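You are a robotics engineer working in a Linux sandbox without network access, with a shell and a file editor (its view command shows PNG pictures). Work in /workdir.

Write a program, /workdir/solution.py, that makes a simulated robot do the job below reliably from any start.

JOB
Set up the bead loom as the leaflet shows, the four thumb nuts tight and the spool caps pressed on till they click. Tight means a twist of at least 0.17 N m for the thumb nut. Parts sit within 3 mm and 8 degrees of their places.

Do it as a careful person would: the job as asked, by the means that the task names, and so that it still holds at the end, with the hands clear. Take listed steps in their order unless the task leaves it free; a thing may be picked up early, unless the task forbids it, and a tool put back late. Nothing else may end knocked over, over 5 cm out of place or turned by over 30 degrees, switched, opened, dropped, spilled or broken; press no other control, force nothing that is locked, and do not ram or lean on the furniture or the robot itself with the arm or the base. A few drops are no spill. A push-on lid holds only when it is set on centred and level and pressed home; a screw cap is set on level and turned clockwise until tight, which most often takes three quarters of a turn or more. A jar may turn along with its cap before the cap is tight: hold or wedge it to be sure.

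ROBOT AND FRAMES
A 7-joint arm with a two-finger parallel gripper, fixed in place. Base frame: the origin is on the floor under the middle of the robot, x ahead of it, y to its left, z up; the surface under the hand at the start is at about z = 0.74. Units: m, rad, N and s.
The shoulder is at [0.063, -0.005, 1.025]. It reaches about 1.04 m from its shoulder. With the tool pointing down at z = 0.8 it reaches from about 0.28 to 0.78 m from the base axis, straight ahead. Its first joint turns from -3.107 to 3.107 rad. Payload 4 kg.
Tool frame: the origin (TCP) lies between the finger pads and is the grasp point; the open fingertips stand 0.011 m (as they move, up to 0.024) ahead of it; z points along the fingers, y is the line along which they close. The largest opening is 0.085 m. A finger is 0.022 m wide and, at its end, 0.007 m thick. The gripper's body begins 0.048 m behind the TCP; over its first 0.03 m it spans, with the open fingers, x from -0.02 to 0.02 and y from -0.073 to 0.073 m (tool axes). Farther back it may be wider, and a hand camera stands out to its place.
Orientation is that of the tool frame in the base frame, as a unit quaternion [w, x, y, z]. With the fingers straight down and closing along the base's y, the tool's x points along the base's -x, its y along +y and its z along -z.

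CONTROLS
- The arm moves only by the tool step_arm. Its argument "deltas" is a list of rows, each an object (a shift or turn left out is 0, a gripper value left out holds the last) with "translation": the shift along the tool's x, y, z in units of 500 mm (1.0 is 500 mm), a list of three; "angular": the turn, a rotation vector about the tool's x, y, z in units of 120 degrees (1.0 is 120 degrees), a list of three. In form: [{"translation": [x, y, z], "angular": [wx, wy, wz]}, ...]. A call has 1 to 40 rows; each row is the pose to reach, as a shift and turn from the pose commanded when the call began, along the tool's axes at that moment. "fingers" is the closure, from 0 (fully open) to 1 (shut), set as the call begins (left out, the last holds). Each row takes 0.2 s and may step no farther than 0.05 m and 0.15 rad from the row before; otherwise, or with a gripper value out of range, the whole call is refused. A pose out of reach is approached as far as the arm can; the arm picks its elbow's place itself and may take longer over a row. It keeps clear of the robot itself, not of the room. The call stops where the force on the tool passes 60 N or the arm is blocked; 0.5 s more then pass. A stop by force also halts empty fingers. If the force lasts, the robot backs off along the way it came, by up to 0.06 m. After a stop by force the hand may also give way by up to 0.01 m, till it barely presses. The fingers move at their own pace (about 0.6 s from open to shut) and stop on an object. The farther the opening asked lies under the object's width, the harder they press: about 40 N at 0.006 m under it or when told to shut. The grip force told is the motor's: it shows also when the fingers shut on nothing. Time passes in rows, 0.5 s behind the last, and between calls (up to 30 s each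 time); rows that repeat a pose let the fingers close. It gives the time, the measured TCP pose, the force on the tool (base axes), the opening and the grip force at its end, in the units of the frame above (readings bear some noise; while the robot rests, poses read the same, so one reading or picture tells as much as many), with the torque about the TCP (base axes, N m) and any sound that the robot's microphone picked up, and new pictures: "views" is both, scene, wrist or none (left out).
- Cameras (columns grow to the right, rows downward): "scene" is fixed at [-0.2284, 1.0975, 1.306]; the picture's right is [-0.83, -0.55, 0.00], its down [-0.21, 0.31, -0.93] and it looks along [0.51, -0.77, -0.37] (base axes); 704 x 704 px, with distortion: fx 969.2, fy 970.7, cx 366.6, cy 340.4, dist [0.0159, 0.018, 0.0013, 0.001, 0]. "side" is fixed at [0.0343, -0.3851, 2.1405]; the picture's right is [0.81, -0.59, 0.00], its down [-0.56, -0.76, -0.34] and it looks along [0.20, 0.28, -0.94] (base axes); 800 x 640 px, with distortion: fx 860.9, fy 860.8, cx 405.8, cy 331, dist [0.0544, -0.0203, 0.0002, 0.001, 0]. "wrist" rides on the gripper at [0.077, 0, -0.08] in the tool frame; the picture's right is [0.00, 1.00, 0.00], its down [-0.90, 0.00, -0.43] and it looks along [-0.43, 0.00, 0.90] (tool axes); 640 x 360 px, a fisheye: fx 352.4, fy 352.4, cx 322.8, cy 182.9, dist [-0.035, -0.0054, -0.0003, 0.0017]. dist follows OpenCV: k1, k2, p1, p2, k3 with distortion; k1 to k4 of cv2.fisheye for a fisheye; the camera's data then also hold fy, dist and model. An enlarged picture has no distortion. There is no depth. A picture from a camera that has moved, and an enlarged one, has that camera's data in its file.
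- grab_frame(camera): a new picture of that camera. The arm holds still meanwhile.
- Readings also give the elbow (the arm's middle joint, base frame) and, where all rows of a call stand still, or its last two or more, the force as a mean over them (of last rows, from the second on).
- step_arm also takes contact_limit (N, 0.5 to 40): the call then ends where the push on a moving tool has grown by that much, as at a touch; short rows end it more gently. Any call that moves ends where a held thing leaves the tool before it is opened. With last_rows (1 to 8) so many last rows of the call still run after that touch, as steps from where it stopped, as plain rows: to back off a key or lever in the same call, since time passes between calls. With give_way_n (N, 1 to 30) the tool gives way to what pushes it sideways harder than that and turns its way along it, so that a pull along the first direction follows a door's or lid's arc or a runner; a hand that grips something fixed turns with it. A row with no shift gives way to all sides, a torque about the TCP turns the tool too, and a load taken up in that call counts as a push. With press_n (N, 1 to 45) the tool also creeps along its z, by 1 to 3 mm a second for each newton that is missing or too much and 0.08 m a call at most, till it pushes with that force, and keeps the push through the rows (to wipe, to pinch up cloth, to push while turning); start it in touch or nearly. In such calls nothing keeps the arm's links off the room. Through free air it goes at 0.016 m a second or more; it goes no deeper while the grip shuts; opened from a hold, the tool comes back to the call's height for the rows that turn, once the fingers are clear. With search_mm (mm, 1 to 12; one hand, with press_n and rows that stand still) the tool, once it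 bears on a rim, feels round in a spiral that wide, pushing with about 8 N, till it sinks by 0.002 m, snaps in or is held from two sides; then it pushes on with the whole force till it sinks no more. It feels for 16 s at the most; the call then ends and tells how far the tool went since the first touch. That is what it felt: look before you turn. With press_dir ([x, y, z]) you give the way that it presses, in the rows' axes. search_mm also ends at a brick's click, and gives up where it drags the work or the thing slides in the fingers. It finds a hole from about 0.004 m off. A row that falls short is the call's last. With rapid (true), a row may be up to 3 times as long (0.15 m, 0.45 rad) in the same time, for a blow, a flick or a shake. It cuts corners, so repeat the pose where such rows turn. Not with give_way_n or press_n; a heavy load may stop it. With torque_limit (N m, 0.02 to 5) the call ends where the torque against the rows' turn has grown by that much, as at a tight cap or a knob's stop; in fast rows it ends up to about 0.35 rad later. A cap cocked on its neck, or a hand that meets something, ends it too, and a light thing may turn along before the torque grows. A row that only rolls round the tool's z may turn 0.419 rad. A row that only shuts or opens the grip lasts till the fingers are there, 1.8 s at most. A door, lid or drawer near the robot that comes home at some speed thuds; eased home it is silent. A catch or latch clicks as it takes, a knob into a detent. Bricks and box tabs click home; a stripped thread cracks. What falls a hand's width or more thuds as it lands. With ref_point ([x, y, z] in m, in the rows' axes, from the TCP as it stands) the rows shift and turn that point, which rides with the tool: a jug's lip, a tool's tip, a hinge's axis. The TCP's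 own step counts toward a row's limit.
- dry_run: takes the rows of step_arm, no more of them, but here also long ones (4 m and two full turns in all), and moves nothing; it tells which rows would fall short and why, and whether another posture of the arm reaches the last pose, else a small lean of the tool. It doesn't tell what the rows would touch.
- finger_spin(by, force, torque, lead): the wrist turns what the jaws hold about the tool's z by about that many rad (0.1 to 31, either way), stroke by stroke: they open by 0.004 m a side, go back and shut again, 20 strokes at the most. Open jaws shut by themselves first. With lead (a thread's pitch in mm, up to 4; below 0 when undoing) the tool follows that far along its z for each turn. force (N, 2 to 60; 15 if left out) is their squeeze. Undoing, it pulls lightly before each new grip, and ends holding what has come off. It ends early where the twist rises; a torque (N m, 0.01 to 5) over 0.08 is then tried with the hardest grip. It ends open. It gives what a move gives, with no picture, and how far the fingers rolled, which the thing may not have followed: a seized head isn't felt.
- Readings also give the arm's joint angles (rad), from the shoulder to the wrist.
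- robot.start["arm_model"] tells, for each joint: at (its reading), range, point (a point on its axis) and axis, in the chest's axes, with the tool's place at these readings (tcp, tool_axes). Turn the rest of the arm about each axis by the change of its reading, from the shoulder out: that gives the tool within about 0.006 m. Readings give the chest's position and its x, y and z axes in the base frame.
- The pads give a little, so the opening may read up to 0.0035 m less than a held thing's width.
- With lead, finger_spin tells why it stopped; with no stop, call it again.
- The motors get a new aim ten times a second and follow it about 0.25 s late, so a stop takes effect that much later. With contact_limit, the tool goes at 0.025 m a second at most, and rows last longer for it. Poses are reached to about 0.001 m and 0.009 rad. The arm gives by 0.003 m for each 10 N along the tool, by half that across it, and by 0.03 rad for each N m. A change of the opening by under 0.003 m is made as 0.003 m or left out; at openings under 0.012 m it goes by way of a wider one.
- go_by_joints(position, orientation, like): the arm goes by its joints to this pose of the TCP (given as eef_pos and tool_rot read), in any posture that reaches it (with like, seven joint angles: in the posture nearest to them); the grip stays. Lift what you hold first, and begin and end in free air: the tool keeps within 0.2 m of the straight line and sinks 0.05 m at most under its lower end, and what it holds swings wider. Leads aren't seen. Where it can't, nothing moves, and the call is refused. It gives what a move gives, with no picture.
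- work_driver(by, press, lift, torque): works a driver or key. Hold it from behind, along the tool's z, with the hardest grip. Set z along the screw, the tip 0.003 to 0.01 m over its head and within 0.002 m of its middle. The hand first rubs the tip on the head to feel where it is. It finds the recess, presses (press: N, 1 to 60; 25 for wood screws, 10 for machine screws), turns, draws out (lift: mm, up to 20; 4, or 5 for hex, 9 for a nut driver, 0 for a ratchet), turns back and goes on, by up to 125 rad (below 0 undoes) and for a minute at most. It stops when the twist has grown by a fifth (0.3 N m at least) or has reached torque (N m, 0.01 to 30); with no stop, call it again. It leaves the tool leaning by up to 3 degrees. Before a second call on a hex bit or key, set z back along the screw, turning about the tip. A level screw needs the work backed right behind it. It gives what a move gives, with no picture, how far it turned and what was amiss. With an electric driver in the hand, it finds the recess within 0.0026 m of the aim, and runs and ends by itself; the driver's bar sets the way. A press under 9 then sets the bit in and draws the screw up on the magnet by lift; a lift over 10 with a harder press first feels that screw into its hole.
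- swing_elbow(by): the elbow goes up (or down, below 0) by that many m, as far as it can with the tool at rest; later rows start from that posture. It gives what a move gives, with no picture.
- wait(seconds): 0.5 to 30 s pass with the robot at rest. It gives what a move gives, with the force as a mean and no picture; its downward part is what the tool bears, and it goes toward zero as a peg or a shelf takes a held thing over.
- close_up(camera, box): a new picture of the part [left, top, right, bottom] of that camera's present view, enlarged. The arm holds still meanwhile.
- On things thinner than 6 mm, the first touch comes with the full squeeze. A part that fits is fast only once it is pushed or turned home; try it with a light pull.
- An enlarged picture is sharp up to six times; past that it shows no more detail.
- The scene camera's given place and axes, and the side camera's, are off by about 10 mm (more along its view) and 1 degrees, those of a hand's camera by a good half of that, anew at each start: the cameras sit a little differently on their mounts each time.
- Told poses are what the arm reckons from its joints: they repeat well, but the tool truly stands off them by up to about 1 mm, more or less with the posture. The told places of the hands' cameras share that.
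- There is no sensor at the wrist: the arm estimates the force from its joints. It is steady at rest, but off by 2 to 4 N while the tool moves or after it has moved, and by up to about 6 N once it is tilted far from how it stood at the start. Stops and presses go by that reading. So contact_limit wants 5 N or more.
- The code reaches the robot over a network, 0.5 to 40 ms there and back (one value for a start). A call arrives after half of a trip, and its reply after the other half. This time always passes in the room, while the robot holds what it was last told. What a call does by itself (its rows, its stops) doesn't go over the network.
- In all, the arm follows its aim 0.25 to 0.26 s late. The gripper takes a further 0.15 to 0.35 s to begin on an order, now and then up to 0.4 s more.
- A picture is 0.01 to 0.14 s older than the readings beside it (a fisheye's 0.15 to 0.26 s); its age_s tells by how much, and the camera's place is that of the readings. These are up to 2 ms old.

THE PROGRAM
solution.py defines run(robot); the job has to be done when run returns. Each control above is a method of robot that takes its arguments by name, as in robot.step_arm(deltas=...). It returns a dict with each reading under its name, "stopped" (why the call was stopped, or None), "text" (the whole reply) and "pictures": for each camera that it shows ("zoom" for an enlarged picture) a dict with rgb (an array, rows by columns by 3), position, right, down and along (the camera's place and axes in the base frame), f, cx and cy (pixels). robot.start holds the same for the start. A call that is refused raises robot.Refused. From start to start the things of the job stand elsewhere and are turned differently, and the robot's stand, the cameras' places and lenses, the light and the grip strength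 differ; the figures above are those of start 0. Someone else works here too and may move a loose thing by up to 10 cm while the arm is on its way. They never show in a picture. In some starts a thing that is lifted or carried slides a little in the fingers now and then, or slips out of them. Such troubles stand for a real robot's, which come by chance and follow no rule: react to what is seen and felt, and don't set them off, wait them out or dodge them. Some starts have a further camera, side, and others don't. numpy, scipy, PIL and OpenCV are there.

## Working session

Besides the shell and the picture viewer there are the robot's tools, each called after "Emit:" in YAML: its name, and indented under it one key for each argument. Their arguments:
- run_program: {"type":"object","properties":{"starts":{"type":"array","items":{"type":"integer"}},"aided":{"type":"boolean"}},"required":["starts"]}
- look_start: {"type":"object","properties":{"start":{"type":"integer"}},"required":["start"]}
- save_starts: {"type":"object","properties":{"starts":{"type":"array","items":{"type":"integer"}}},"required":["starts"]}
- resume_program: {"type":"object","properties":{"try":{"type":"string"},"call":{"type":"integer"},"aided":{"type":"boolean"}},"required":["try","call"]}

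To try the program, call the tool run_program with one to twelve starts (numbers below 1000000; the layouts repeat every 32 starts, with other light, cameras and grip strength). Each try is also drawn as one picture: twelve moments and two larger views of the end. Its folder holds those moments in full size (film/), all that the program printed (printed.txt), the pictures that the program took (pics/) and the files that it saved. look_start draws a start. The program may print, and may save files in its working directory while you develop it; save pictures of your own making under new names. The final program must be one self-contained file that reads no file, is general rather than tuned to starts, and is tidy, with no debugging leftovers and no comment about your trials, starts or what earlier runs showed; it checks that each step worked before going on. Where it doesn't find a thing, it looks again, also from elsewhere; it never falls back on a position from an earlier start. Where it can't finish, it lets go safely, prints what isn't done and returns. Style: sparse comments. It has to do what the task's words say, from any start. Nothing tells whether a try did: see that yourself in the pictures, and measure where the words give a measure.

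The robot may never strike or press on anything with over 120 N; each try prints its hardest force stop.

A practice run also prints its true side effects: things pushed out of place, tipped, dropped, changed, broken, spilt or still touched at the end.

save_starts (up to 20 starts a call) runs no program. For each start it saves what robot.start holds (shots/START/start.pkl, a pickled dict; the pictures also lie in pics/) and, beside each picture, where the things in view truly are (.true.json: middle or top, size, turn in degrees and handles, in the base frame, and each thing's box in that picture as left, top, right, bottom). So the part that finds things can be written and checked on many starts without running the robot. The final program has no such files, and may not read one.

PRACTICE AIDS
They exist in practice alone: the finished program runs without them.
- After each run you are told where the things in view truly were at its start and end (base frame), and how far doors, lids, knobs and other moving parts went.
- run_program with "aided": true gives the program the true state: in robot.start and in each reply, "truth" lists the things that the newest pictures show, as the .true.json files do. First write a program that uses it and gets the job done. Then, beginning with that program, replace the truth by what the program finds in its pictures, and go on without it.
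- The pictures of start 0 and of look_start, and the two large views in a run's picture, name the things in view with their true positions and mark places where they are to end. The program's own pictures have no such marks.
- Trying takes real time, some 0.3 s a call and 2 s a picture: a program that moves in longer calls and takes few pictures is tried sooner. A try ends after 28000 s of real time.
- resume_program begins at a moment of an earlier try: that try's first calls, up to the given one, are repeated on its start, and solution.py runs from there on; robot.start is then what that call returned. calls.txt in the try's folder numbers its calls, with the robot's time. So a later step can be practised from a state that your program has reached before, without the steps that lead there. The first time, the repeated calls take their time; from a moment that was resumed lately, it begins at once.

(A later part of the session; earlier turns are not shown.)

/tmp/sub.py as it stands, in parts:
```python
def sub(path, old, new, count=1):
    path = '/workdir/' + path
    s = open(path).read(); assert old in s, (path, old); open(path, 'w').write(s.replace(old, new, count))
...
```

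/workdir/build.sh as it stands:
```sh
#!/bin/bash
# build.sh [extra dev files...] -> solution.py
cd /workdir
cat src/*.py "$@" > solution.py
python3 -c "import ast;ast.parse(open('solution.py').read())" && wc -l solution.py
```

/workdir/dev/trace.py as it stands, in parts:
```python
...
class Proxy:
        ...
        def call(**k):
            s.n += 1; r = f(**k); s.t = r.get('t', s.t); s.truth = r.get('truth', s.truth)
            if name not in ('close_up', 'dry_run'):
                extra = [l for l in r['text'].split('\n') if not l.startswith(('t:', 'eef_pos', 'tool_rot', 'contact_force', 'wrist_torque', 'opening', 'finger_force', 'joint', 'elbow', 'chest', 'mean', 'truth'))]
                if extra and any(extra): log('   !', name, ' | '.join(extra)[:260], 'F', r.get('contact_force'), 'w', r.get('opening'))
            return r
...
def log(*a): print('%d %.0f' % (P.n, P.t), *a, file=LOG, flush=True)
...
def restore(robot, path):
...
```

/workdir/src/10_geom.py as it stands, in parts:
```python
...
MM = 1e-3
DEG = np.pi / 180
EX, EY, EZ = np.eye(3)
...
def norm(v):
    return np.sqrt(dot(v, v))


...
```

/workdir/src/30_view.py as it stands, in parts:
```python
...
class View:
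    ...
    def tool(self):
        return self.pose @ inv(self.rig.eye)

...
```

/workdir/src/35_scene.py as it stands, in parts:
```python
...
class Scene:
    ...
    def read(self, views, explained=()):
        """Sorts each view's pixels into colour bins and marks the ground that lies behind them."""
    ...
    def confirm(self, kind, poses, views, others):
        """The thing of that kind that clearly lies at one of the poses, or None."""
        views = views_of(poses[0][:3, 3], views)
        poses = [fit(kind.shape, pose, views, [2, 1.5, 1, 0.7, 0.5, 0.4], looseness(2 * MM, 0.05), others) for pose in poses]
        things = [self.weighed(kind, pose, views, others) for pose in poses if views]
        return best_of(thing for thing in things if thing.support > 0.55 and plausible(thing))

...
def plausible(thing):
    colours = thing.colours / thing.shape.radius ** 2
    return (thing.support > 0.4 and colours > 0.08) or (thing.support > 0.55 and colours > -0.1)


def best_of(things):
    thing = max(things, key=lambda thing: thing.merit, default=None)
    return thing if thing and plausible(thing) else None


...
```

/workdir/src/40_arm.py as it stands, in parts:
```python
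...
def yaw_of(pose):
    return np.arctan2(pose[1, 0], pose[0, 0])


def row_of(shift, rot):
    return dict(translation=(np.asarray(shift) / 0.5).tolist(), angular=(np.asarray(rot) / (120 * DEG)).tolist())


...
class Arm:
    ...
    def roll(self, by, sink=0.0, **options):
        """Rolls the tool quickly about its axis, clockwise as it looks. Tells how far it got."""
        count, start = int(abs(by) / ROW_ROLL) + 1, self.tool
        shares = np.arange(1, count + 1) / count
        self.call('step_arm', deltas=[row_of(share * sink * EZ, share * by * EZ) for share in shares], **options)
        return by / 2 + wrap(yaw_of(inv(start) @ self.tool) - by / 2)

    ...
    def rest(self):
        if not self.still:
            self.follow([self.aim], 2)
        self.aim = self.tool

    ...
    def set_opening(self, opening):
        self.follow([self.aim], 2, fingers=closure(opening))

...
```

```bash
cd /workdir && cat src/55_plan.py; ls runs/022_start4/pics | tail -8; ls runs/022_start2/pics | tail -6
```

```text
# ---------------------------------------------------------------- choosing grasps, places and ways

def frames(places, rots):
    poses = np.tile(np.eye(4), (len(places), 1, 1))
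    poses[:, :3, :3], poses[:, :3, 3] = rots, places
    return poses


def turns(axis, angles):
    return Rotation.from_rotvec(np.asarray(angles)[:, None] * axis).as_matrix()


def spins(angles, axis=EZ):
    return frames(np.zeros((len(angles), 3)), turns(axis, angles))


def seat_at(x, y, z, rot=None):
    return frame(np.array([x, y, z]) * MM, rot)


class Grip:
    """Two opposite sides of a part: the axis between them, their distance, and where (mm) the pads can bear."""

    def __init__(self, axis, width, x=(0, 0), y=(0, 0), z=(0, 0)):
        self.axis, self.width = axis, width * MM
        flat = sum(low < high for low, high in (x, y, z)) > 1
        self.points = np.array(list(itertools.product(*(spread(*ends, 3 if flat else 1) for ends in (x, y, z))))) * MM


class Handling:
    """How a kind is held and fitted. The first grip is the one for fitting, with the fingertips at tip (mm) in
    the part's frame. travel is the way from the mouth to the seat; the last proud mm of it take screwing or
    pressing. rests tells, for the sides that it can rest on, how many moves it then still needs; it falls onto
    such a side from a lean of up to settles degrees. alike holds the turns that leave it the same."""

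    def __init__(self, seats, travel, grips, tip, rests, settles, alike, approach=-EZ, alongs=(0,), leans=(0,), proud=0):
        self.seats, self.travel, self.proud, self.grips, self.rests = seats, travel * MM, proud * MM, grips, rests
        self.width, self.settles, self.alike = grips[0].width, settles * DEG, alike
        self.variants = list(itertools.product(alongs, (0, 2), leans))
        rot = np.array([np.cross(EY, approach), EY, approach]).T
        self.grasp = frame(np.array(tip) * MM - finger_tip(self.width) * approach, rot)


ROUND = spins(np.arange(0, 360, 5) * DEG)
EITHER_END = np.vstack([ROUND, ROUND @ frame(rot=turn(EX * np.pi))])
ENDS_APART = [(-EZ, 0), (EX, 1), (-EX, 1), (EY, 1), (-EY, 1), (EZ, 2)]
CHEEK_TOP = SLOT_FLOOR + 60


def spool_handling(pin):
    return Handling([seat_at(*pin, BED_TOP + 16)], PIN_TOP - BED_TOP,
                    [Grip(EY, 26.5, z=(-15, 15)), Grip(EZ, 32, (-9, 9), (-9, 9))], (0, 0, -2),
                    ENDS_APART[:5] + [(EZ, 0)], 14, EITHER_END)


def tin_handling(well):
    return Handling([seat_at(*well, WELL_FLOOR + 11)], BED_TOP - WELL_FLOOR,
                    [Grip(EY, 38.2, z=(-10, 10)), Grip(EZ, 22, (-12, 12), (-12, 12))], (0, 0, -3), ENDS_APART, 20, ROUND)


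# In the leaflet's order.
HANDLING = {
    CHEEK: Handling([seat_at(x + 10 * np.sign(x), y, CHEEK_TOP - 30, turn(EZ * np.pi * (x < 0))) for x, y in RODS],
                    ROD_TOP - SLOT_FLOOR,
                    [Grip(EY, 16, x=(-24, 24), z=(-28, 28)), Grip(EX, 52, y=(-7.5, 7.5), z=(-28, 28)),
                     Grip(EZ, 60, (-24, 6), (-7.5, 7.5))], (-4, 0, 8), ENDS_APART, 0, spins([0.0]),
                    alongs=(0, -12, 10), leans=(0, -6, 6, -12, 12)),
    ROLLER: Handling([seat_at(x, 0, CHEEK_TOP - 12, turn(EY * -90 * DEG) @ turn(EX * 90 * DEG)) for x in (-137, 137)], 16,
                     [Grip(EY, 22, z=(-20, 20))], (-6, 0, 0), [(side, 0) for side in (EX, -EX, EY, -EY)], 0, EITHER_END, -EX,
                     alongs=(0, -10, 10)),
    BRIDGE: Handling([seat_at(x, 0, CHEEK_TOP + 6, turn(EZ * 90 * DEG)) for x in (-115, 115)], ROD_TOP - CHEEK_TOP,
                     [Grip(EY, 18, x=(-42, 42), z=(-6, 6)), Grip(EZ, 16, (-24, 24), (-3, 3))], (0, 0, -3),
                     ENDS_APART[:1] + ENDS_APART[3:], 5, spins([0, np.pi]), alongs=(0, -10, 10)),
    NUT: Handling([seat_at(*rod, CHEEK_TOP + 20) for rod in RODS], ROD_TOP - CHEEK_TOP - 12,
                  [Grip(EY, 25.8, z=(-1, 7)), Grip(EZ, 16, (-6, 6), (-6, 6))], (0, 0, -1.8), ENDS_APART, 18, ROUND, proud=5.5),
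    BLACK_SPOOL: spool_handling(PINS[0]),
    WHITE_SPOOL: spool_handling(PINS[1]),
    CAP: Handling([seat_at(*pin, BED_TOP + 39) for pin in PINS], PIN_TOP - BED_TOP - 32,
                  [Grip(EY, 16, z=(-7, 4)), Grip(EZ, 14, (-4.5, 4.5), (-4.5, 4.5))], (0, 0, -3.5), ENDS_APART, 20, ROUND, proud=4),
    TEAL_TIN: tin_handling(WELLS[0]),
    RED_TIN: tin_handling(WELLS[1])}

CLEARANCES = np.array([12, 8, 5]) * MM
RELEASE, FLIGHT = 8 * MM, 80 * MM


class Grasp:
    """pose is the part's pose, and hold the tool's pose in that frame. down is the tool's pose for setting it down."""

    def __init__(self, pose, hold, width, opening, worth, down=None):
        self.pose, self.hold, self.width, self.opening, self.worth, self.down = pose, hold, width, opening, worth, down


def way_out(tools):
    """Upward, but square to the line along which the fingers close."""
    closing = tools[..., :3, 1]
    return unit(EZ - closing * closing[..., 2:])


def raised(tools, ways):
    return frames(tools[:, :3, 3] + ways, tools[:, :3, :3])


def lean_of(tools):
    return np.arccos(np.clip(-tools[..., 2, 2], -1, 1))


class Planner:
    def __init__(self, kinematics, scene, random, without=None):
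        self.kinematics, self.scene, self.random = kinematics, scene, random
        self.space = Space(scene, without)

    def ease(self, tools, rise):
        """How well (0 to 1) the arm reaches the poses and the air above them; below 0 where it doesn't."""
        room = np.minimum(*(self.kinematics.postures(poses)[1] for poses in (tools, raised(tools, rise * EZ))))
        return np.minimum(room - 0.03, 0.3) / 0.3

    def access(self, tools, width):
        """The worth of closing the fingers at each pose (-inf where there's no room), and the opening to come with."""
        worth, openings = np.full(len(tools), -np.inf), np.zeros(len(tools))
        ease = self.ease(tools, 0.07)
        free = np.flatnonzero(ease > 0)
        free = free[self.space.room(tools[free], hand_points(width)) > 0]
        for clearance in CLEARANCES:
            points = hand_points(width + clearance)
            room = np.min([self.space.room(raised(tools[free], rise * way_out(tools[free])), points) for rise in (0, 0.015, 0.04)], 0)
            value = np.where(room > 0, np.minimum(room, 4 * MM) / (3 * MM) + clearance / (5 * MM) + ease[free], -np.inf)
            openings[free[value > worth[free]]] = width + clearance
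            worth[free] = np.maximum(worth[free], value)
        return worth - (lean_of(tools) / (50 * DEG)) ** 2, openings

    def seating(self, kind, seats, hold):
        """The best of the seats for a part that is held so: worth, seat, and the part's pose in the bed's frame."""
        handling, best = HANDLING[kind], (-np.inf, None, None)
        for seat in seats:
            poses = seat @ handling.alike
            tools = self.scene.bed @ poses @ hold
            leans = lean_of(tools)
            poses, tools = (array[leans < min(leans.min() + 2 * DEG, 30 * DEG)] for array in (poses, tools))
            if len(tools):
                room = self.space.room(tools, hand_points(handling.width + RELEASE))
                ease = self.ease(tools, handling.travel + 0.02)
                joints = self.kinematics.postures(tools)[0]
                worth = np.minimum(room, 10 * MM) / (5 * MM) + ease - 0.15 * np.abs(joints[:, 6])
                worth[(room < -MM) | (ease < 0)] = -np.inf
                if worth.max() > best[0]:
                    best = worth.max(), seat, poses[worth.argmax()]
        return best

    def fitting_grasp(self, thing, seats):
        """A grasp with which the part can go straight to one of the seats, or None."""
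        handling, best = HANDLING[thing.kind], None
        poses = thing.pose @ handling.alike
        for side, (along, back, lean) in itertools.product((0, np.pi), handling.variants):
            hold = handling.grasp @ frame(np.array([along, 0, -back]) * MM, turn(EY * lean * DEG) @ turn(EZ * side))
            tools = poses @ hold
            worth, openings = self.access(tools, handling.width)
            worth += self.seating(thing.kind, seats, hold)[0] - 0.05 * abs(along) - 0.4 * back - 0.08 * abs(lean)
            worth -= 0.15 * np.abs(self.kinematics.postures(tools)[0][:, 6]) + 3 * np.abs(tools[:, 2, 1])
            worth[lean_of(tools) > 45 * DEG] = -np.inf
            k = np.argmax(worth + 0.05 * self.random.random(len(worth)))
            if worth[k] > (best.worth if best else -np.inf):
                best = Grasp(poses[k], hold, handling.width, openings[k], worth[k])
        return best

    def holds(self, thing, grip, count):
        """Random ways to take the part by that grip: the part's poses, the tool's in them, and how well they hold."""
        random, axis = self.random, thing.pose[:3, 2]
        yaws = random.uniform(0, 2 * np.pi, count) * thing.kind.turned
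        if thing.kind.turned and abs(axis[2]) < 0.99:
            yaws[::2] = np.arctan2(thing.pose[2, 1], thing.pose[2, 0])
        poses = thing.pose @ spins(yaws)
        closing, down = grip.axis * random.choice([-1, 1], (count, 1)), -poses[:, 2, :3]
        down = unit(down - closing * dot(down, closing)[:, None])
        lean = random.uniform(-62, 62, (count, 1)) * DEG
        z = down * np.cos(lean) + np.cross(closing, down) * np.sin(lean)
        x = np.cross(closing, z)
        tips = random.choice(grip.points, count) + (x * random.uniform(-9, 9, (count, 1)) + z * random.uniform(0, 14, (count, 1))) * MM
        depth = dot(tips, z)[:, None] - z @ grip.points.T
        inside = np.minimum(11 * MM - np.abs(x @ grip.points.T - dot(tips, x)[:, None]), np.minimum(depth, 37 * MM - depth))
        bearing = np.clip(inside / (4 * MM), 0, 1).sum(1)
        sunk, aside = (dot(tips, axis)[:, None] - axis @ thing.shape.rims.T for axis in (z, x))
        in_palm = (sunk > np.where(np.abs(aside) < 25 * MM, 38 * MM, 95 * MM)).any(1)
        keep = (bearing > 2.5) & (np.abs(dot(closing, poses[:, 2, :3])) < 0.6) & ~in_palm
        holds = frames(tips - finger_tip(grip.width) * z, np.stack([x, closing, z], -1))
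        worth = 2.5 * np.minimum(bearing, 8) / 8 - norm(tips - 8 * MM * z) / 0.04 - 3 * np.abs(dot(closing, poses[:, 2, :3]))
        return poses[keep], holds[keep], worth[keep]

    def landings(self, thing, holds, width):
        """For each hold, the best way to set the part down: worth, pitch, the TCP's height and the moves left."""
        handling, hand = HANDLING[thing.kind], hand_points(width)
        best = np.tile([-np.inf, 0, 0, 0], (len(holds), 1))
        for (side, moves), share in itertools.product(handling.rests, (0, 0.5, 1)):
            down = side @ holds[:, :3, :3]
            upright = np.arctan2(-down[:, 0], down[:, 2])
            pitch = upright - np.sign(upright) * np.minimum(np.abs(upright), share * handling.settles)
            fits = np.flatnonzero((np.abs(down[:, 1]) < 0.04) & (pitch > -46 * DEG) & (pitch < 60 * DEG))
            pitch = pitch[fits]
            down = np.stack([-np.sin(pitch), 0 * pitch, np.cos(pitch)], -1)
            inward = (holds[fits, :3, :3] @ down[..., None])[..., 0]
            part = (inward @ thing.shape.rims.T).max(1) - dot(inward, holds[fits, :3, 3])
            drop = np.maximum((down @ hand[:, :3].T + hand[:, 3]).max(1) + 0.3 * MM - part, 0)
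            worth = -12 * moves - drop / (1.5 * MM) - 1.5 * share ** 2 - (pitch / (50 * DEG)) ** 2
            better = (worth > best[fits, 0]) & (drop < (1 * MM if thing.kind is CHEEK else 5 * MM))
            best[fits[better]] = np.stack([worth, pitch, part + drop, moves + 0 * pitch], -1)[better]
        return best

    def spot(self, thing, hold, width, pitch, height, moves):
        """The tool's pose for setting the part down in a free place, or None."""
        random, count, scene = self.random, 6000, self.scene
        radius, azimuth = random.uniform(0.36, 0.7, count), random.uniform(-75, 75, count) * DEG
        places = np.stack([radius * np.cos(azimuth), radius * np.sin(azimuth), 0 * radius], -1)
        floors = scene.floor[cells_of(places[:, None] + (thing.shape.radius + 12 * MM) * ROUND[::6, :3, 0])]
        places[:, 2] = TABLE + floors.max(1)
        free = self.space.gap(places + 1.5 * MM * EZ) - thing.shape.radius
        keep = (np.ptp(floors, axis=1) == 0) & (free > 10 * MM) & (places[:, 0] > scene.front + 0.07) & (np.abs(places[:, 1]) < 0.6)
        places, free = np.repeat(places[keep][:600], 4, 0), np.repeat(free[keep][:600], 4)
        rots = turns(EZ, random.uniform(0, 2 * np.pi, len(places))) @ pointing(0, pitch)
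        tools = frames(places - (rots @ inv(hold)[:3, 3]) * [1, 1, 0] + (height + 0.2 * MM) * EZ, rots)
        room, ease = self.space.room(tools, hand_points(width + RELEASE)), self.ease(tools, 0.07)
        worth = np.minimum(free, 0.05) / 0.015 + np.minimum(room, 0.02) / 0.01 + 2 * ease - norm(places - thing.place) / 0.25
        worth += np.minimum(places[:, 0] - scene.front, 0.15) / 0.08
        top = (rots @ hold[2, :3]) * [1, 1, 0] * (moves == 1)
        after = frames(places + 0.04 * EZ, turns(EZ, np.arctan2(-top[:, 1], -top[:, 0])) @ pointing(0, 45 * DEG * (moves == 1)))
        worth += 2 * self.ease(after, 0.07) + np.minimum(self.space.room(after, hand_points(width + RELEASE)), 0.01) / 0.005
        worth[(room < 2 * MM) | (ease < 0)] = -np.inf
        return tools[worth.argmax()] if np.isfinite(worth).any() else None

    def moving_grasp(self, thing):
        """A grasp with which the part can be set down elsewhere, as near to upright as it can get, or None."""
        options = []
        for grip in HANDLING[thing.kind].grips:
            poses, holds, worth = self.holds(thing, grip, 12000)
            landings = self.landings(thing, holds, grip.width)
            access, openings = self.access(poses @ holds, grip.width)
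            worth += access + landings[:, 0]
            options += [(Grasp(poses[k], holds[k], grip.width, openings[k], worth[k]), landings[k, 1:])
                        for k in np.argsort(-worth)[:6] if np.isfinite(worth[k])]
        for grasp, landing in sorted(options, key=lambda option: -option[0].worth):
            grasp.down = self.spot(thing, grasp.hold, grasp.width, *landing)
            if grasp.down is not None:
                return grasp
        return None

    def uprights(self, place, opening):
        """Tool poses all round, straight down at a place, and which of them have room."""
        yaws = np.arctan2(place[1], place[0]) + np.linspace(2.4, -2.4, 49)
        tools = frames(np.tile(place, (len(yaws), 1)), turns(EZ, yaws) @ pointing(0))
        return tools, (self.space.room(tools, hand_points(opening)) > MM) & (self.ease(tools, 0.03) > 0)

    def vantages(self, arm, target, earlier, points):
        """Tool poses, the best first, from which the camera sees the target from a new side."""
        random, count = self.random, 5000
        azimuth = np.arctan2(target[1], target[0])
        leans = random.normal(size=(count, 3)) * [6, 4, 0] - EY * random.uniform(0, 45, (count, 1)) * (random.random((count, 1)) < 0.5)
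        rots = turn(EZ * azimuth) @ turns(leans * DEG, np.ones(count)) @ turns(EZ, random.uniform(-np.pi, np.pi, count)) @ pointing(0)
        local = unit(np.stack([random.uniform(-0.55, 0.55, count), random.uniform(-0.3, 0, count), np.ones(count)], -1))
        sights, distance = (rots @ arm.eye[:3, :3] @ local[..., None])[..., 0], random.uniform(0.17, 0.36, count)
        eyes = target - sights * distance[:, None]
        tools = frames(eyes - rots @ arm.eye[:3, 3], rots)
        joints, ease = self.kinematics.postures(tools)[0], self.ease(tools, 0.01)
        rows = np.maximum(norm(tools[:, :3, 3] - arm.tool[:3, 3]) / ROW_SHIFT, np.abs(joints - arm.joints)[:, 4:].max(1) / ROW_TURN)
        cost = 0.2 * rows + distance / 0.025 - ease + 3 * np.abs(np.arccos(-sights[:, 2]) - 30 * DEG)
        keep = (ease > 0.1) & (sights[:, 2] < -0.6)
        for view in earlier:
            keep &= sights @ unit(target - view.pose[:3, 3]) < np.cos(38 * DEG)
        order = np.flatnonzero(keep)[np.argsort(cost[keep])]
        for k in order[self.space.room(tools[order], points, 0.02) > 0.015]:
            yield tools[k], eyes[k]

    def route(self, arm, goal, points):
        """Rows that bring the tool to the goal clear of everything, even of a part that has been moved, or None."""
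        kinematics = self.kinematics
        first, last = arm.ends(goal)
        margins = [min(0.012, self.space.room(pose[None], points)[0] - 2 * MM) for pose in (arm.aim, goal)]
        bottoms = np.array([apply(pose, points[:, :3])[:, 2].min() for pose in (arm.aim, goal)])
        for lift, radius in [(None, None)] + sorted(itertools.product((0, 0.03, 0.06, 0.1, 0.15, 0.22, 0.3), (1.0, 0.75, 0.65, 0.55)),
                                                    key=lambda way: way[0] + 0.1 * (1 - way[1])):
            stops = [first, last]
            if lift is not None:
                stops[1:1] = [np.r_[min(end[0], radius), end[1], max(first[2], last[2]) + lift, end[3:]] for end in stops]
            legs = [(a, b) for a, b in zip(stops, stops[1:]) if norm(a - b) > 1e-6] or [(first, last)]
            fine = np.array([pose for a, b in legs for pose in kinematics.rows_between(a, b, 0.4)])
            off = np.array([norm((fine[:, :3, 3] - end[:3, 3]) * [1, 1, 0]) + norm(fine[:, :3, 0] - end[:3, 0]) * 0.1 for end in (arm.aim, goal)])
            needed = np.minimum(np.min(np.array(margins)[:, None] + 0.3 * off, 0), 0.012)
            lowest = fine[:, 2, 3] + (points[:, :3] @ fine[:, 2, :3].T).min(0)
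            high = lowest >= np.minimum(np.min(bottoms[:, None] + 0.4 * off, 0) - 4 * MM, TABLE + FLIGHT)
            if high.all() and (self.space.room(fine, points, np.minimum(0.5 * off.min(0), 0.02)) >= needed).all():
                rows = [pose for a, b in legs for pose in kinematics.rows_between(a, b)]
                if kinematics.trace(arm.joints, rows) is not None:
                    return rows
        return None
083_zoom.json
083_zoom.png
090_zoom.json
090_zoom.png
095_zoom.json
095_zoom.png
097_zoom.json
097_zoom.png
174_zoom.json
174_zoom.png
178_zoom.json
178_zoom.png
180_zoom.json
180_zoom.png
```

```bash
cd /workdir && python3 -c "
import cv2,numpy as np
ims=[cv2.resize(cv2.imread(p),(420,420)) for p in ['runs/022_start4/pics/095_zoom.png','runs/022_start4/pics/097_zoom.png','runs/022_start2/pics/178_zoom.png','runs/022_start2/pics/180_zoom.png']]
import glob
for k in (28,0):
    f=sorted(glob.glob(f'runs/022_start{k}/pics/*_zoom.png'),key=lambda s:int(s.split('/')[-1].split('_')[0]))[-2:]
    ims+=[cv2.resize(cv2.imread(p),(420,420)) for p in f]
cv2.imwrite('/tmp/a.png',np.vstack([np.hstack(ims[:4]),np.hstack(ims[4:])]))
"; grep -v "roll\|turned\|swing_elbow" runs/022_start0/log.txt | cut -c1-150 | tail -75 | head -60
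```

```text
676 1028 bed (0.4 0.4 0.2)(-0.0 0.0 -0.3) sup 0.52
676 1028 inspect thumb nut (537.7 -142.7 844.7) tilt 1 moved (0.9 -0.1 0.1) sup 0.77 SEAT (0.1 -0.8 5.6) True
676 1028 -- done thumb nut 10
754 1172    ! step_arm stopped in row 7: the torque grew by the amount asked; the commanded pose is now the measured one F [-1.3, -0.6, -1.0] w 0.0244
757 1177 -- done thumb nut 11
762 1187 inspect thumb nut (284.1 -363.7 751.1) tilt 65 moved (-0.6 0.8 -0.3) sup 0.81 
768 1197 pick True lean 25 down w 24.4/25.8 F 30.5 q3 -0.44
770 1198 held (-0.8 0.0 0.3)(-0.0 1.0 0.0) sup 0.76
775 1208 set down (422.1 -337.7 758.1) tilt 9 lean 32
775 1208 -- done thumb nut 11
779 1213 inspect thumb nut (424.8 -337.5 757.1) tilt 0 moved (2.7 0.2 -1.0) sup 0.80 
785 1221 pick True lean 0 fit w 24.8/25.8 F 30.9 q3 0.13
790 1225 held (0.0 -0.0 0.2)(0.1 0.7 -0.0) sup 0.86
790 1225 bed (-0.1 -0.2 0.1)(0.0 -0.0 0.2) sup 0.85
799 1235 held (-0.0 0.0 -0.1)(0.0 0.5 -0.0) sup 0.85
799 1235 slide True off (-0.8 0.3 -5.2)(-0.1 0.8 0.2) F (-2.9 -1.0 4.9)
805 1242 confirm thumb nut sup 0.82 col 0.42
805 1242 bed (0.3 -0.1 0.1)(-0.0 0.0 0.1) sup 0.97
805 1242 inspect thumb nut (441.3 -116.3 845.0) tilt 1 moved (0.9 0.3 0.8) sup 0.82 SEAT (0.3 0.2 5.9) True
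805 1242 -- done thumb nut 11
883 1381    ! step_arm stopped in row 7: the torque grew by the amount asked; the commanded pose is now the measured one F [-1.5, 0.5, -2.2] w 0.0248
886 1386 -- done thumb nut 12
891 1394 inspect black spool (371.7 -402.9 765.1) tilt 1 moved (-0.6 0.5 0.4) sup 0.79 
897 1402 pick True lean 1 fit w 25.6/26.5 F 30.6 q3 0.38
902 1407 held (-0.6 0.0 0.4)(0.1 0.1 0.0) sup 0.81
902 1407 bed (-0.2 0.4 0.5)(-0.1 -0.0 -0.3) sup 0.85
911 1419 held (-0.4 -0.1 0.3)(0.1 -0.1 0.0) sup 0.83
911 1419 slide True off (-0.7 -0.2 0.6)(0.2 0.1 -0.2) F (0.4 1.1 3.8)
917 1425 confirm black spool sup 0.62 col 0.29
917 1425 bed (0.6 0.3 0.4)(0.0 -0.1 0.0) sup 0.78
917 1425 inspect black spool (469.9 -41.6 779.7) tilt 0 moved (1.0 0.3 0.7) sup 0.62 SEAT (-0.0 0.2 -0.2) True
917 1425 -- done black spool 12
917 1425 -- done black spool 13
921 1433 inspect white spool (315.7 -475.9 752.4) tilt 90 moved (-0.5 0.5 -0.3) sup 0.80 
927 1444 pick True lean 51 down w 25.6/26.5 F 30.9 q3 0.26
929 1445 held (0.1 -0.0 -0.3)(0.0 -0.7 -0.0) sup 0.82
934 1456 set down (401.4 -523.2 756.5) tilt 0 lean 39
934 1456 -- done white spool 13
939 1463 inspect white spool (401.3 -522.7 756.2) tilt 0 moved (-0.1 0.6 -0.2) sup 0.73 
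945 1472 pick True lean 0 fit w 25.6/26.5 F 38.5 q3 0.07
951 1479 held (-0.5 0.0 0.4)(0.1 -0.0 0.0) sup 0.77
951 1479 bed (-0.6 -0.1 -0.5)(0.0 -0.0 -0.0) sup 0.85
960 1491 held (-0.4 -0.0 0.2)(0.0 -0.2 -0.0) sup 0.77
960 1491 slide True off (-0.5 0.0 0.3)(-0.2 -0.3 -0.3) F (-0.7 -0.6 5.1)
966 1497 XX inspect Trouble('the white spool is not where it was')
966 1497 Traceback (most recent call last):
  File "solution.py", line 2121, in run
    try: experiment(P)
         ~~~~~~~~~~^^^
  File "solution.py", line 2124, in experiment
    def experiment(robot): real_run(robot)
                           ~~~~~~~~^^^^^^^
  File "solution.py", line 2023, in run
    Job(robot).work()
    ~~~~~~~~~~~~~~~^^
  File "solution.py", line 2012, in work
    self.advance(self.next_kind())
    ~~~~~~~~~~~~^^^^^^^^^^^^^^^^^^
  File "solution.py", line 2060, in g
    try: r = f(*a, **k)
```

View /tmp/a.png

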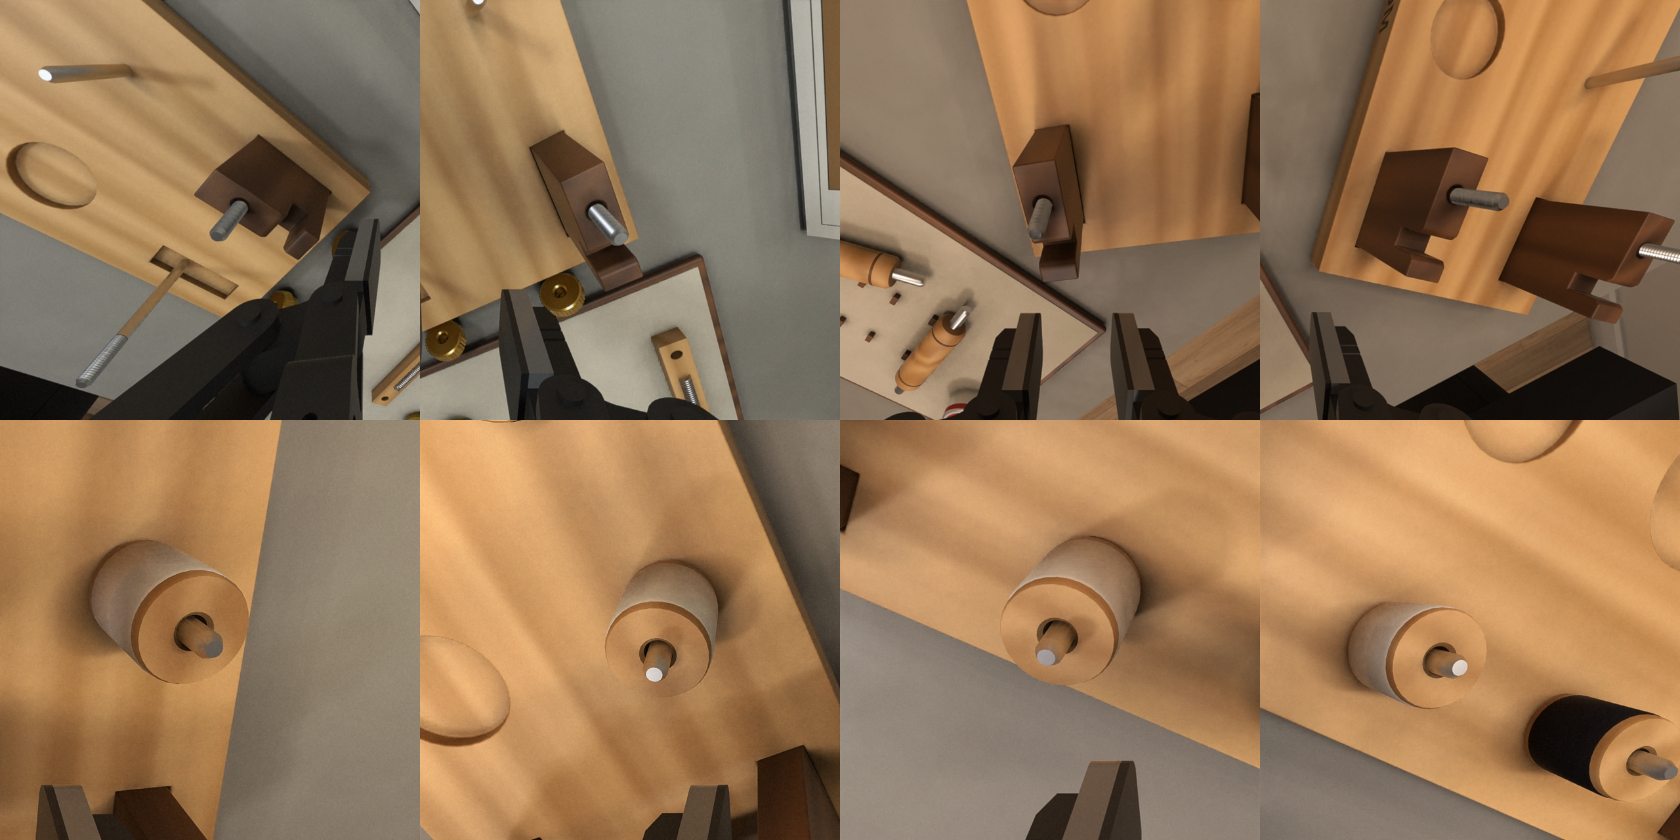

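```bash
cd /workdir && grep -n "roll\|turned\|torque grew\|done thumb" runs/022_start0/log.txt | cut -c1-150 | sed -n '1,140p' | grep -v "turned" | awk 'NR>=9 && NR<=18 || NR>=26 && NR<=36 || NR>=44 && NR<=54 || NR>=62'; ls runs/022_start0/*.pkl; echo;  grep -n "roll\|torque grew\|done thumb" runs/022_start28/log.txt | cut -c1-150 | grep -B3 -A1 "grew\|done thumb" | tail -40; grep -h confirm runs/022_start*/log.txt | awk '{print $4,$5,$(NF-2),$NF}' | sort | tr '\n' ';'
```

```text
114:358 547 -- done roller 5
115:358 547 -- done roller 6
150:453 665 -- done thumb nut 8
151:459 676 roll 3.01 of 3.00 z 865.7 q (0.9 1.3 -0.7) F [-3.  -5.1 -2.3] T 0.04 39.8
153:465 687 roll 3.01 of 3.00 z 865.5 q (0.9 1.3 -0.7) F [-3.6  2.1 -1.8] T -0.19 40.3
155:471 698 roll 3.00 of 3.00 z 865.7 q (0.9 1.3 -0.7) F [-0.4  2.5 -1.8] T -0.17 39.5
157:477 708 roll 3.01 of 3.00 z 865.3 q (0.9 1.3 -0.7) F [-2.4  1.2 -1.7] T -0.14 40.0
159:483 720 roll 3.00 of 3.00 z 863.5 q (0.9 1.3 -0.7) F [-0.8  2.2 -3.4] T -0.11 40.6
161:489 730 roll 3.00 of 3.00 z 864.6 q (0.9 1.3 -0.7) F [-2.1  2.6 -1. ] T -0.14 39.6
163:495 740 roll 3.00 of 3.00 z 863.2 q (0.9 1.3 -0.7) F [-2.2  1.6 -2.5] T 0.03 39.3
178:534 809 -- done thumb nut 9
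190:564 847 -- done thumb nut 9
191:570 858 roll 3.00 of 3.00 z 865.9 q (0.9 1.0 -0.9) F [-0.5 -1.2 -2.4] T -0.16 39.7
193:576 869 roll 3.00 of 3.00 z 865.9 q (0.9 1.1 -0.9) F [-5.2 -2.6 -1.9] T -0.06 40.0
195:582 880 roll 3.01 of 3.00 z 865.5 q (0.9 1.1 -0.9) F [-4.3 -1.7 -1.1] T -0.14 40.1
197:588 891 roll 3.01 of 3.00 z 864.9 q (0.9 1.1 -0.9) F [-1.9 -1.4 -2.4] T -0.08 39.5
199:594 901 roll 3.00 of 3.00 z 864.2 q (0.9 1.1 -0.9) F [-2.6 -2.6 -2. ] T -0.12 39.8
201:600 912 roll 3.01 of 3.00 z 864.0 q (0.9 1.1 -0.9) F [-3.4 -1.4 -2.4] T -0.11 39.9
203:606 923 roll 3.01 of 3.00 z 863.6 q (0.9 1.1 -0.9) F [-3.1  0.6 -3.1] T -0.15 39.4
205:612 934 roll 3.00 of 3.00 z 862.8 q (0.9 1.1 -0.9) F [-1.5 -2.3 -1.9] T -0.14 39.6
207:618 944 roll 3.00 of 3.00 z 862.1 q (0.9 1.1 -0.9) F [-3.3 -0.4 -2.5] T -0.05 39.2
230:682 1040 roll 3.00 of 3.00 z 866.1 q (0.9 1.1 -0.8) F [-0.2 -1.3 -2.6] T -0.12 39.9
232:688 1052 roll 3.01 of 3.00 z 866.4 q (0.9 1.1 -0.8) F [-3.2  1.4 -1.3] T -0.13 39.9
234:694 1063 roll 3.01 of 3.00 z 865.9 q (0.9 1.1 -0.8) F [ 0.8 -1.4 -1.9] T -0.17 39.8
236:700 1074 roll 3.01 of 3.00 z 864.5 q (0.9 1.1 -0.8) F [-2.7 -2.3 -2.9] T -0.12 40.4
238:706 1086 roll 3.00 of 3.00 z 864.0 q (0.9 1.1 -0.8) F [-1.8 -2.1 -2.8] T -0.16 39.9
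240:712 1097 roll 3.00 of 3.00 z 863.3 q (0.9 1.1 -0.8) F [-1.5 -4.3 -1.8] T -0.15 39.3
242:718 1109 roll 3.01 of 3.00 z 863.8 q (0.9 1.1 -0.8) F [-3.1 -4.1 -2.2] T -0.15 39.8
244:724 1119 roll 3.00 of 3.00 z 862.7 q (0.9 1.1 -0.8) F [-3.  -3.2 -1.2] T -0.14 40.4
246:730 1130 roll 3.00 of 3.00 z 862.0 q (0.9 1.1 -0.8) F [-2.1 -3.5 -2.1] T -0.01 39.8
248:736 1140 roll 3.00 of 3.00 z 862.4 q (0.9 1.1 -0.8) F [-1.5 -1.5 -2.1] T -0.09 39.8
250:742 1150 roll 3.01 of 3.00 z 861.8 q (0.9 1.1 -0.8) F [-3.7 -3.9 -3. ] T -0.1 39.9
276:817 1264 roll 3.00 of 3.00 z 865.7 q (0.9 1.4 -0.5) F [-3.5 -0.7 -2.4] T -0.09 39.9
278:823 1274 roll 3.01 of 3.00 z 865.2 q (0.9 1.4 -0.5) F [-5.3 -3.9 -2. ] T -0.06 39.4
280:829 1286 roll 3.01 of 3.00 z 864.0 q (0.9 1.4 -0.5) F [-5.7 -5.1 -2.7] T -0.21 40.0
282:835 1297 roll 3.01 of 3.00 z 864.1 q (0.9 1.4 -0.5) F [-4.3 -4.2 -2.7] T -0.1 39.6
284:841 1308 roll 3.01 of 3.00 z 863.8 q (0.9 1.4 -0.5) F [-5.  -2.1 -1.9] T -0.15 39.2
286:847 1318 roll 3.01 of 3.00 z 862.7 q (0.9 1.4 -0.5) F [-2.2 -3.7 -3.1] T -0.12 39.0
288:853 1328 roll 3.00 of 3.00 z 862.8 q (0.9 1.4 -0.5) F [-3.7 -0.3 -2.8] T -0.23 40.1
290:859 1338 roll 3.00 of 3.00 z 862.1 q (0.9 1.4 -0.5) F [-3.5 -4.  -2.8] T -0.18 39.7
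292:865 1349 roll 3.00 of 3.00 z 861.9 q (0.9 1.4 -0.5) F [-3.3 -3.7 -1.7] T -0.18 40.0
294:871 1360 roll 3.01 of 3.00 z 862.0 q (0.9 1.4 -0.5) F [-4.1 -2.3 -2.3] T -0.06 39.8
296:877 1372 roll 2.99 of 3.00 z 860.6 q (0.9 1.4 -0.5) F [-3.7  0.8 -1.8] T -0.21 39.4
298:883 1381    ! step_arm stopped in row 7: the torque grew by the amount asked; the commanded pose is now the measured one F [-1.5, 0.5, -2.2] w 0.0
299:883 1381 roll 1.99 of 3.00 z 861.1 q (0.5 0.7 0.0) F [-1.5  0.5 -2.2] T -0.49 39.6
301:886 1386 -- done thumb nut 12
runs/022_start0/state0058.pkl
runs/022_start0/state0088.pkl
runs/022_start0/state0119.pkl
runs/022_start0/state0136.pkl
runs/022_start0/state0155.pkl
runs/022_start0/state0186.pkl
runs/022_start0/state0206.pkl
runs/022_start0/state0223.pkl
runs/022_start0/state0255.pkl
runs/022_start0/state0328.pkl
runs/022_start0/state0358.pkl
runs/022_start0/state0388.pkl
runs/022_start0/state0423.pkl
runs/022_start0/state0453.pkl
runs/022_start0/state0521.pkl
runs/022_start0/state0527.pkl
runs/022_start0/state0533.pkl
runs/022_start0/state0534.pkl
runs/022_start0/state0564.pkl
runs/022_start0/state0645.pkl
runs/022_start0/state0676.pkl
runs/022_start0/state0757.pkl
runs/022_start0/state0775.pkl
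runs/022_start0/state0805.pkl
runs/022_start0/state0886.pkl
runs/022_start0/state0917.pkl
runs/022_start0/state0934.pkl

73:237 338 inspect roller (297.7 40.3 805.7) tilt 89 moved (-0.4 0.0 -0.8) sup 0.64 SEAT (0.2 -0.4 -0.6) True
74:237 338 -- done roller 5
75:237 338 -- done roller 6
109:326 459 -- done thumb nut 8
110:332 470 roll 3.01 of 3.00 z 866.4 q (0.6 1.5 -0.6) F [-2.2  0.   0.4] T -0.06 24.2
--
128:386 568 roll 3.00 of 3.00 z 860.4 q (0.3 0.6 -1.3) F [ 1.3  1.  -0.4] T -0.05 23.7
130:392 579 roll 3.00 of 3.00 z 860.3 q (0.3 0.5 -1.3) F [-4.4  2.6  1.2] T -0.1 24.1
132:398 590 roll 3.00 of 3.00 z 860.4 q (0.3 0.6 -1.2) F [-0.8  2.7  0.6] T -0.11 24.0
134:404 600    ! step_arm stopped in row 7: the torque grew by the amount asked; the commanded pose is now the measured one F [0.7, 1.4, 1.2] w 0.0248
135:404 600 roll 2.06 of 3.00 z 860.0 q (0.3 -0.2 -0.7) F [0.7 1.4 1.2] T -0.11 23.1
137:407 605 -- done thumb nut 9
149:438 649 -- done thumb nut 9
150:444 660 roll 3.00 of 3.00 z 864.9 q (0.9 1.2 -0.7) F [ 3.9 -1.2  1.6] T -0.11 23.8
--
170:504 769 roll 3.00 of 3.00 z 859.8 q (0.9 1.2 -0.7) F [ 2.5 -1.2 -0.4] T 0.03 24.3
172:510 780 roll 3.00 of 3.00 z 858.5 q (0.9 1.2 -0.7) F [ 1.8  0.7 -0.2] T 0.04 23.7
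174:516 791 roll 3.00 of 3.00 z 861.5 q (0.9 1.2 -0.7) F [-1.4 -1.   1.8] T -0.07 24.1
176:519 796 -- done thumb nut 10
187:550 836 -- done thumb nut 10
188:556 847 roll 1.40 of 1.40 z 865.1 q (0.7 0.5 1.0) F [-0.5 -2.4  1.1] T -0.04 23.3
--
238:706 1068 roll 1.41 of 1.40 z 858.2 q (0.7 -0.2 0.5) F [ 2.8 -1.  -1.3] T -0.04 24.0
240:712 1077 roll 1.40 of 1.40 z 858.2 q (0.7 -0.3 0.5) F [-2.4  0.9  1.6] T -0.01 23.6
242:718 1086 roll 1.39 of 1.40 z 858.5 q (0.7 -0.3 0.5) F [-1.5  0.1 -1.6] T -0.01 23.6
244:721 1092 -- done thumb nut 11
256:752 1135 -- done thumb nut 11
257:758 1144 roll 1.50 of 1.50 z 865.4 q (0.4 1.3 -1.6) F [1.7 2.1 1.3] T 0.04 23.5
--
303:896 1345 roll 1.51 of 1.50 z 860.0 q (0.3 0.9 -1.8) F [-4.7 -0.5  3.4] T 0.0 24.0
305:902 1354 roll 1.50 of 1.50 z 859.5 q (0.3 0.9 -1.8) F [-5.7 -1.6  2.9] T 0.08 24.3
307:908 1363 roll 1.51 of 1.50 z 860.1 q (0.3 0.9 -1.8) F [-4.2  3.5  1.9] T -0.07 24.6
309:911 1368 -- done thumb nut 12
black spool 0.62 0.29;black spool 0.69 0.14;bridge sup 0.75 -0.01;bridge sup 0.77 0.00;bridge sup 0.81 -0.00;bridge sup 0.83 -0.01;cheek sup 0.74 -0.06;cheek sup 0.77 -0.03;cheek sup 0.77 0.01;cheek sup 0.77 0.02;cheek sup 0.77 0.07;cheek sup 0.78 -0.08;cheek sup 0.79 0.04;cheek sup 0.80 0.06;cheek sup 0.89 0.10;roller sup 0.62 -0.01;roller sup 0.64 0.00;roller sup 0.71 -0.00;roller sup 0.72 -0.01;thumb nut 0.77 0.16;thumb nut 0.78 0.37;thumb nut 0.82 0.08;thumb nut 0.82 0.32;thumb nut 0.82 0.42;thumb nut 0.83 0.34;thumb nut 0.86 0.76;thumb nut 0.87 0.48;
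```

```bash
cd /workdir && sed -n 146,178p runs/022_start0/log.txt | cut -c1-170 | grep -v turned; sed -n 525,534p runs/022_start0/calls.txt | cut -c1-200
python3 - <<'E'
exec(open('/workdir/dev/sub.py').read())
print(open('/workdir/dev/sub.py').read())
E
```

```text
447 659 slide True off (-0.8 -0.3 -5.6)(-0.1 0.7 0.0) F (0.2 1.5 6.1)
453 665 confirm thumb nut sup 0.82 col 0.32
453 665 bed (0.2 0.3 0.1)(0.0 -0.0 -0.1) sup 0.89
453 665 inspect thumb nut (500.7 104.7 844.9) tilt 1 moved (0.8 0.3 0.3) sup 0.82 SEAT (-0.0 0.1 5.8) True
453 665 -- done thumb nut 8
459 676 roll 3.01 of 3.00 z 865.7 q (0.9 1.3 -0.7) F [-3.  -5.1 -2.3] T 0.04 39.8
465 687 roll 3.01 of 3.00 z 865.5 q (0.9 1.3 -0.7) F [-3.6  2.1 -1.8] T -0.19 40.3
471 698 roll 3.00 of 3.00 z 865.7 q (0.9 1.3 -0.7) F [-0.4  2.5 -1.8] T -0.17 39.5
477 708 roll 3.01 of 3.00 z 865.3 q (0.9 1.3 -0.7) F [-2.4  1.2 -1.7] T -0.14 40.0
483 720 roll 3.00 of 3.00 z 863.5 q (0.9 1.3 -0.7) F [-0.8  2.2 -3.4] T -0.11 40.6
489 730 roll 3.00 of 3.00 z 864.6 q (0.9 1.3 -0.7) F [-2.1  2.6 -1. ] T -0.14 39.6
495 740 roll 3.00 of 3.00 z 863.2 q (0.9 1.3 -0.7) F [-2.2  1.6 -2.5] T 0.03 39.3
501 750 roll 3.00 of 3.00 z 863.6 q (0.9 1.3 -0.7) F [-3.3 -0.7 -3.2] T -0.07 39.8
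507 761 roll 3.00 of 3.00 z 862.8 q (0.9 1.3 -0.7) F [-3.9  1.1 -1.6] T -0.08 39.8
513 772 roll 3.01 of 3.00 z 862.1 q (0.9 1.3 -0.7) F [-3.7  1.4 -2.4] T 0.0 39.7
519 784 roll 3.01 of 3.00 z 861.8 q (0.9 1.3 -0.7) F [-2.6  2.5 -1.8] T -0.03 39.4
525 795 roll 3.01 of 3.00 z 861.5 q (0.9 1.3 -0.7) F [-2.6  0.  -1.5] T -0.01 39.5
531 805    ! step_arm stopped in row 7: the torque grew by the amount asked; the commanded pose is now the measured one F [-1.9, -0.5, -2.1] w 0.0248
531 805 roll 1.98 of 3.00 z 861.0 q (0.6 0.5 -0.1) F [-1.9 -0.5 -2.1] T -0.35 39.2
534 809 -- done thumb nut 9
525 794.6 s step_arm
526 796.1 s step_arm
527 798.9 s step_arm
528 800.0 s step_arm
529 800.9 s step_arm
530 802.4 s step_arm
531 804.6 s step_arm
532 806.1 s step_arm
533 808.1 s step_arm
534 809.4 s step_arm
def sub(path, old, new, count=1):
    path = '/workdir/' + path
    s = open(path).read(); assert old in s, (path, old); open(path, 'w').write(s.replace(old, new, count))
def between(path, start, end, new):
    path = '/workdir/' + path
    s = open(path).read(); a = s.index(start); b = s.index(end, a) if end else len(s); open(path, 'w').write(s[:a] + new + s[b:])
```

```bash
cd /workdir && python3 - <<'E'
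exec(open('/workdir/dev/sub.py').read())
sub('src/35_scene.py', "if thing.support > 0.55 and plausible(thing))", "if thing.support > 0.5)")
sub('src/35_scene.py', """        return best_of(thing for thing in things if thing.support > 0.5)""", """        return max((thing for thing in things if thing.support > 0.5), key=lambda thing: thing.support, default=None)""")
E
cat > /tmp/x.py <<'E'
def experiment(robot):
    job = restore(robot, '/workdir/runs/022_start0/state0527.pkl'); arm = job.arm
    def yaw():
        r = robot.grab_frame(camera='side') if 'side' in SIDES else robot.grab_frame(camera='wrist')
        t = [t for t in r['truth'] if 'nut' in t['name']]
        t = min(t, key=lambda t: norm(np.array(t['middle'][:2]) - [.5007, .1047]))
        return t['turn_deg'] if 'turn_deg' in t else t, t['middle'][2]
    def state(tag):
        r = arm.call('step_arm', deltas=[{}] * 5)
        log(tag, 'tool %.1f' % (yaw_of(arm.tool) / DEG), 'T', r['wrist_torque'][2], 'F', r['contact_force'], yaw())
    arm.rest()
    log(arm.tool[:3, 3])
    state('open')
    arm.set_opening(0.0); state('shut')
    arm.roll(1.2, 0.2 * MM); state('1.2')
    for k in range(16):
        arm.call('step_arm', deltas=[row_of([0, 0, 0], EZ * a) for a in (0.025, 0.05, 0.05)]); state('slow')
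    arm.set_opening(0.036); state('open')
SIDES = []
E
./build.sh dev/trace.py /tmp/x.py; python3 -c "
import json,glob
print(json.load(open(glob.glob('shots/0/pics/*wrist.true.json')[0])))" | cut -c1-700
```

```text
2143 solution.py
{'time_s': 0.0, 'things': [{'name': 'loom bed', 'centre': [0.518, -0.02, 0.791], 'size': [0.34, 0.15, 0.102], 'yaw': 75.0, 'tilt': 0, 'foot_top_z': [0.74, 0.842], 'box': [-3, 131, 231, 310]}, {'name': 'loom cheek', 'centre': [0.643, 0.345, 0.748], 'size': [0.052, 0.016, 0.06], 'yaw': -93.0, 'tilt': 90, 'foot_top_z': [0.74, 0.756], 'box': [354, 293, 399, 327]}, {'name': 'loom cheek', 'centre': [0.565, 0.335, 0.779], 'size': [0.052, 0.016, 0.06], 'yaw': 90.0, 'tilt': 0, 'foot_top_z': [0.749, 0.809], 'box': [353, 259, 408, 304]}, {'name': 'loom cheek', 'centre': [0.548, 0.438, 0.749], 'size': [0.052, 0.016, 0.06], 'yaw': 163.0, 'tilt': 89, 'foot_top_z': [0.74, 0.759], 'box': [425, 223, 487, 276
```

```bash
cd /workdir && sed -i "s/t\['middle'\]\[:2\]/t['centre'][:2]/; s/return t\['turn_deg'\] if 'turn_deg' in t else t, t\['middle'\]\[2\]/return t['yaw'], t['centre'][2]/" /tmp/x.py && ./build.sh dev/trace.py /tmp/x.py
```

```text
2143 solution.py
```

Emit:
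resume_program:
  try: "022_start0"
  call: 527
  aided: true

```text
start 0: the program ran to its end; ended at 853 s after 60 calls; force stops 0; side effects: none; picture: runs/023_start0/film.png
truly, at the start (base frame, m): loom bed middle [0.518, -0.02, 0.791], turned 75.0 degrees; loom cheek middle [0.643, 0.345, 0.748], turned -93.0 degrees; loom cheek middle [0.565, 0.335, 0.779], turned 90.0 degrees; loom cheek middle [0.548, 0.438, 0.749], turned 163.0 degrees; loom cheek middle [0.57, 0.214, 0.779], turned -51.0 degrees; warp roller middle [0.447, 0.29, 0.76], turned -180.0 degrees; spring bridge middle [0.565, -0.335, 0.757], turned -180.0 degrees; black thread spool middle [0.37, -0.403, 0.765], turned -62.0 degrees; teal seed bead tin middle [0.323, 0.194, 0.76], turned 142.0 degrees; warp roller middle [0.393, 0.29, 0.76], turned -180.0 degrees; spring bridge middle [0.511, -0.335, 0.757], turned -180.0 degrees; white thread spool middle [0.314, -0.476, 0.753], turned 178.0 degrees; red seed bead tin middle [0.321, 0.383, 0.76], turned -150.0 degrees; thumb nut middle [0.44, -0.274, 0.757], turned -18.0 degrees; thumb nut middle [0.492, -0.247, 0.757], turned -89.0 degrees; thumb nut middle [0.454, -0.362, 0.757], turned 90.0 degrees
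truly, at the end (base frame, m): loom bed middle [0.518, -0.02, 0.791], turned 75.0 degrees; loom cheek middle [0.534, -0.153, 0.789], turned -105.0 degrees; loom cheek middle [0.503, 0.114, 0.789], turned 75.0 degrees; loom cheek middle [0.599, 0.088, 0.789], turned 75.0 degrees; loom cheek middle [0.437, -0.127, 0.789], turned -105.0 degrees; warp roller middle [0.555, 0.113, 0.807], turned 75.0 degrees; spring bridge middle [0.549, 0.091, 0.827], turned -105.0 degrees; black thread spool middle [0.37, -0.403, 0.765], turned -62.0 degrees; teal seed bead tin middle [0.323, 0.194, 0.76], turned 142.0 degrees; warp roller middle [0.483, -0.151, 0.807], turned 75.0 degrees; spring bridge middle [0.488, -0.13, 0.827], turned -105.0 degrees; white thread spool middle [0.314, -0.476, 0.753], turned 178.0 degrees; red seed bead tin middle [0.321, 0.383, 0.76], turned -150.0 degrees; thumb nut middle [0.44, -0.274, 0.757], turned -18.0 degrees; thumb nut middle [0.492, -0.247, 0.757], turned -89.0 degrees; thumb nut middle [0.5, 0.105, 0.839], turned 151.0 degrees
```

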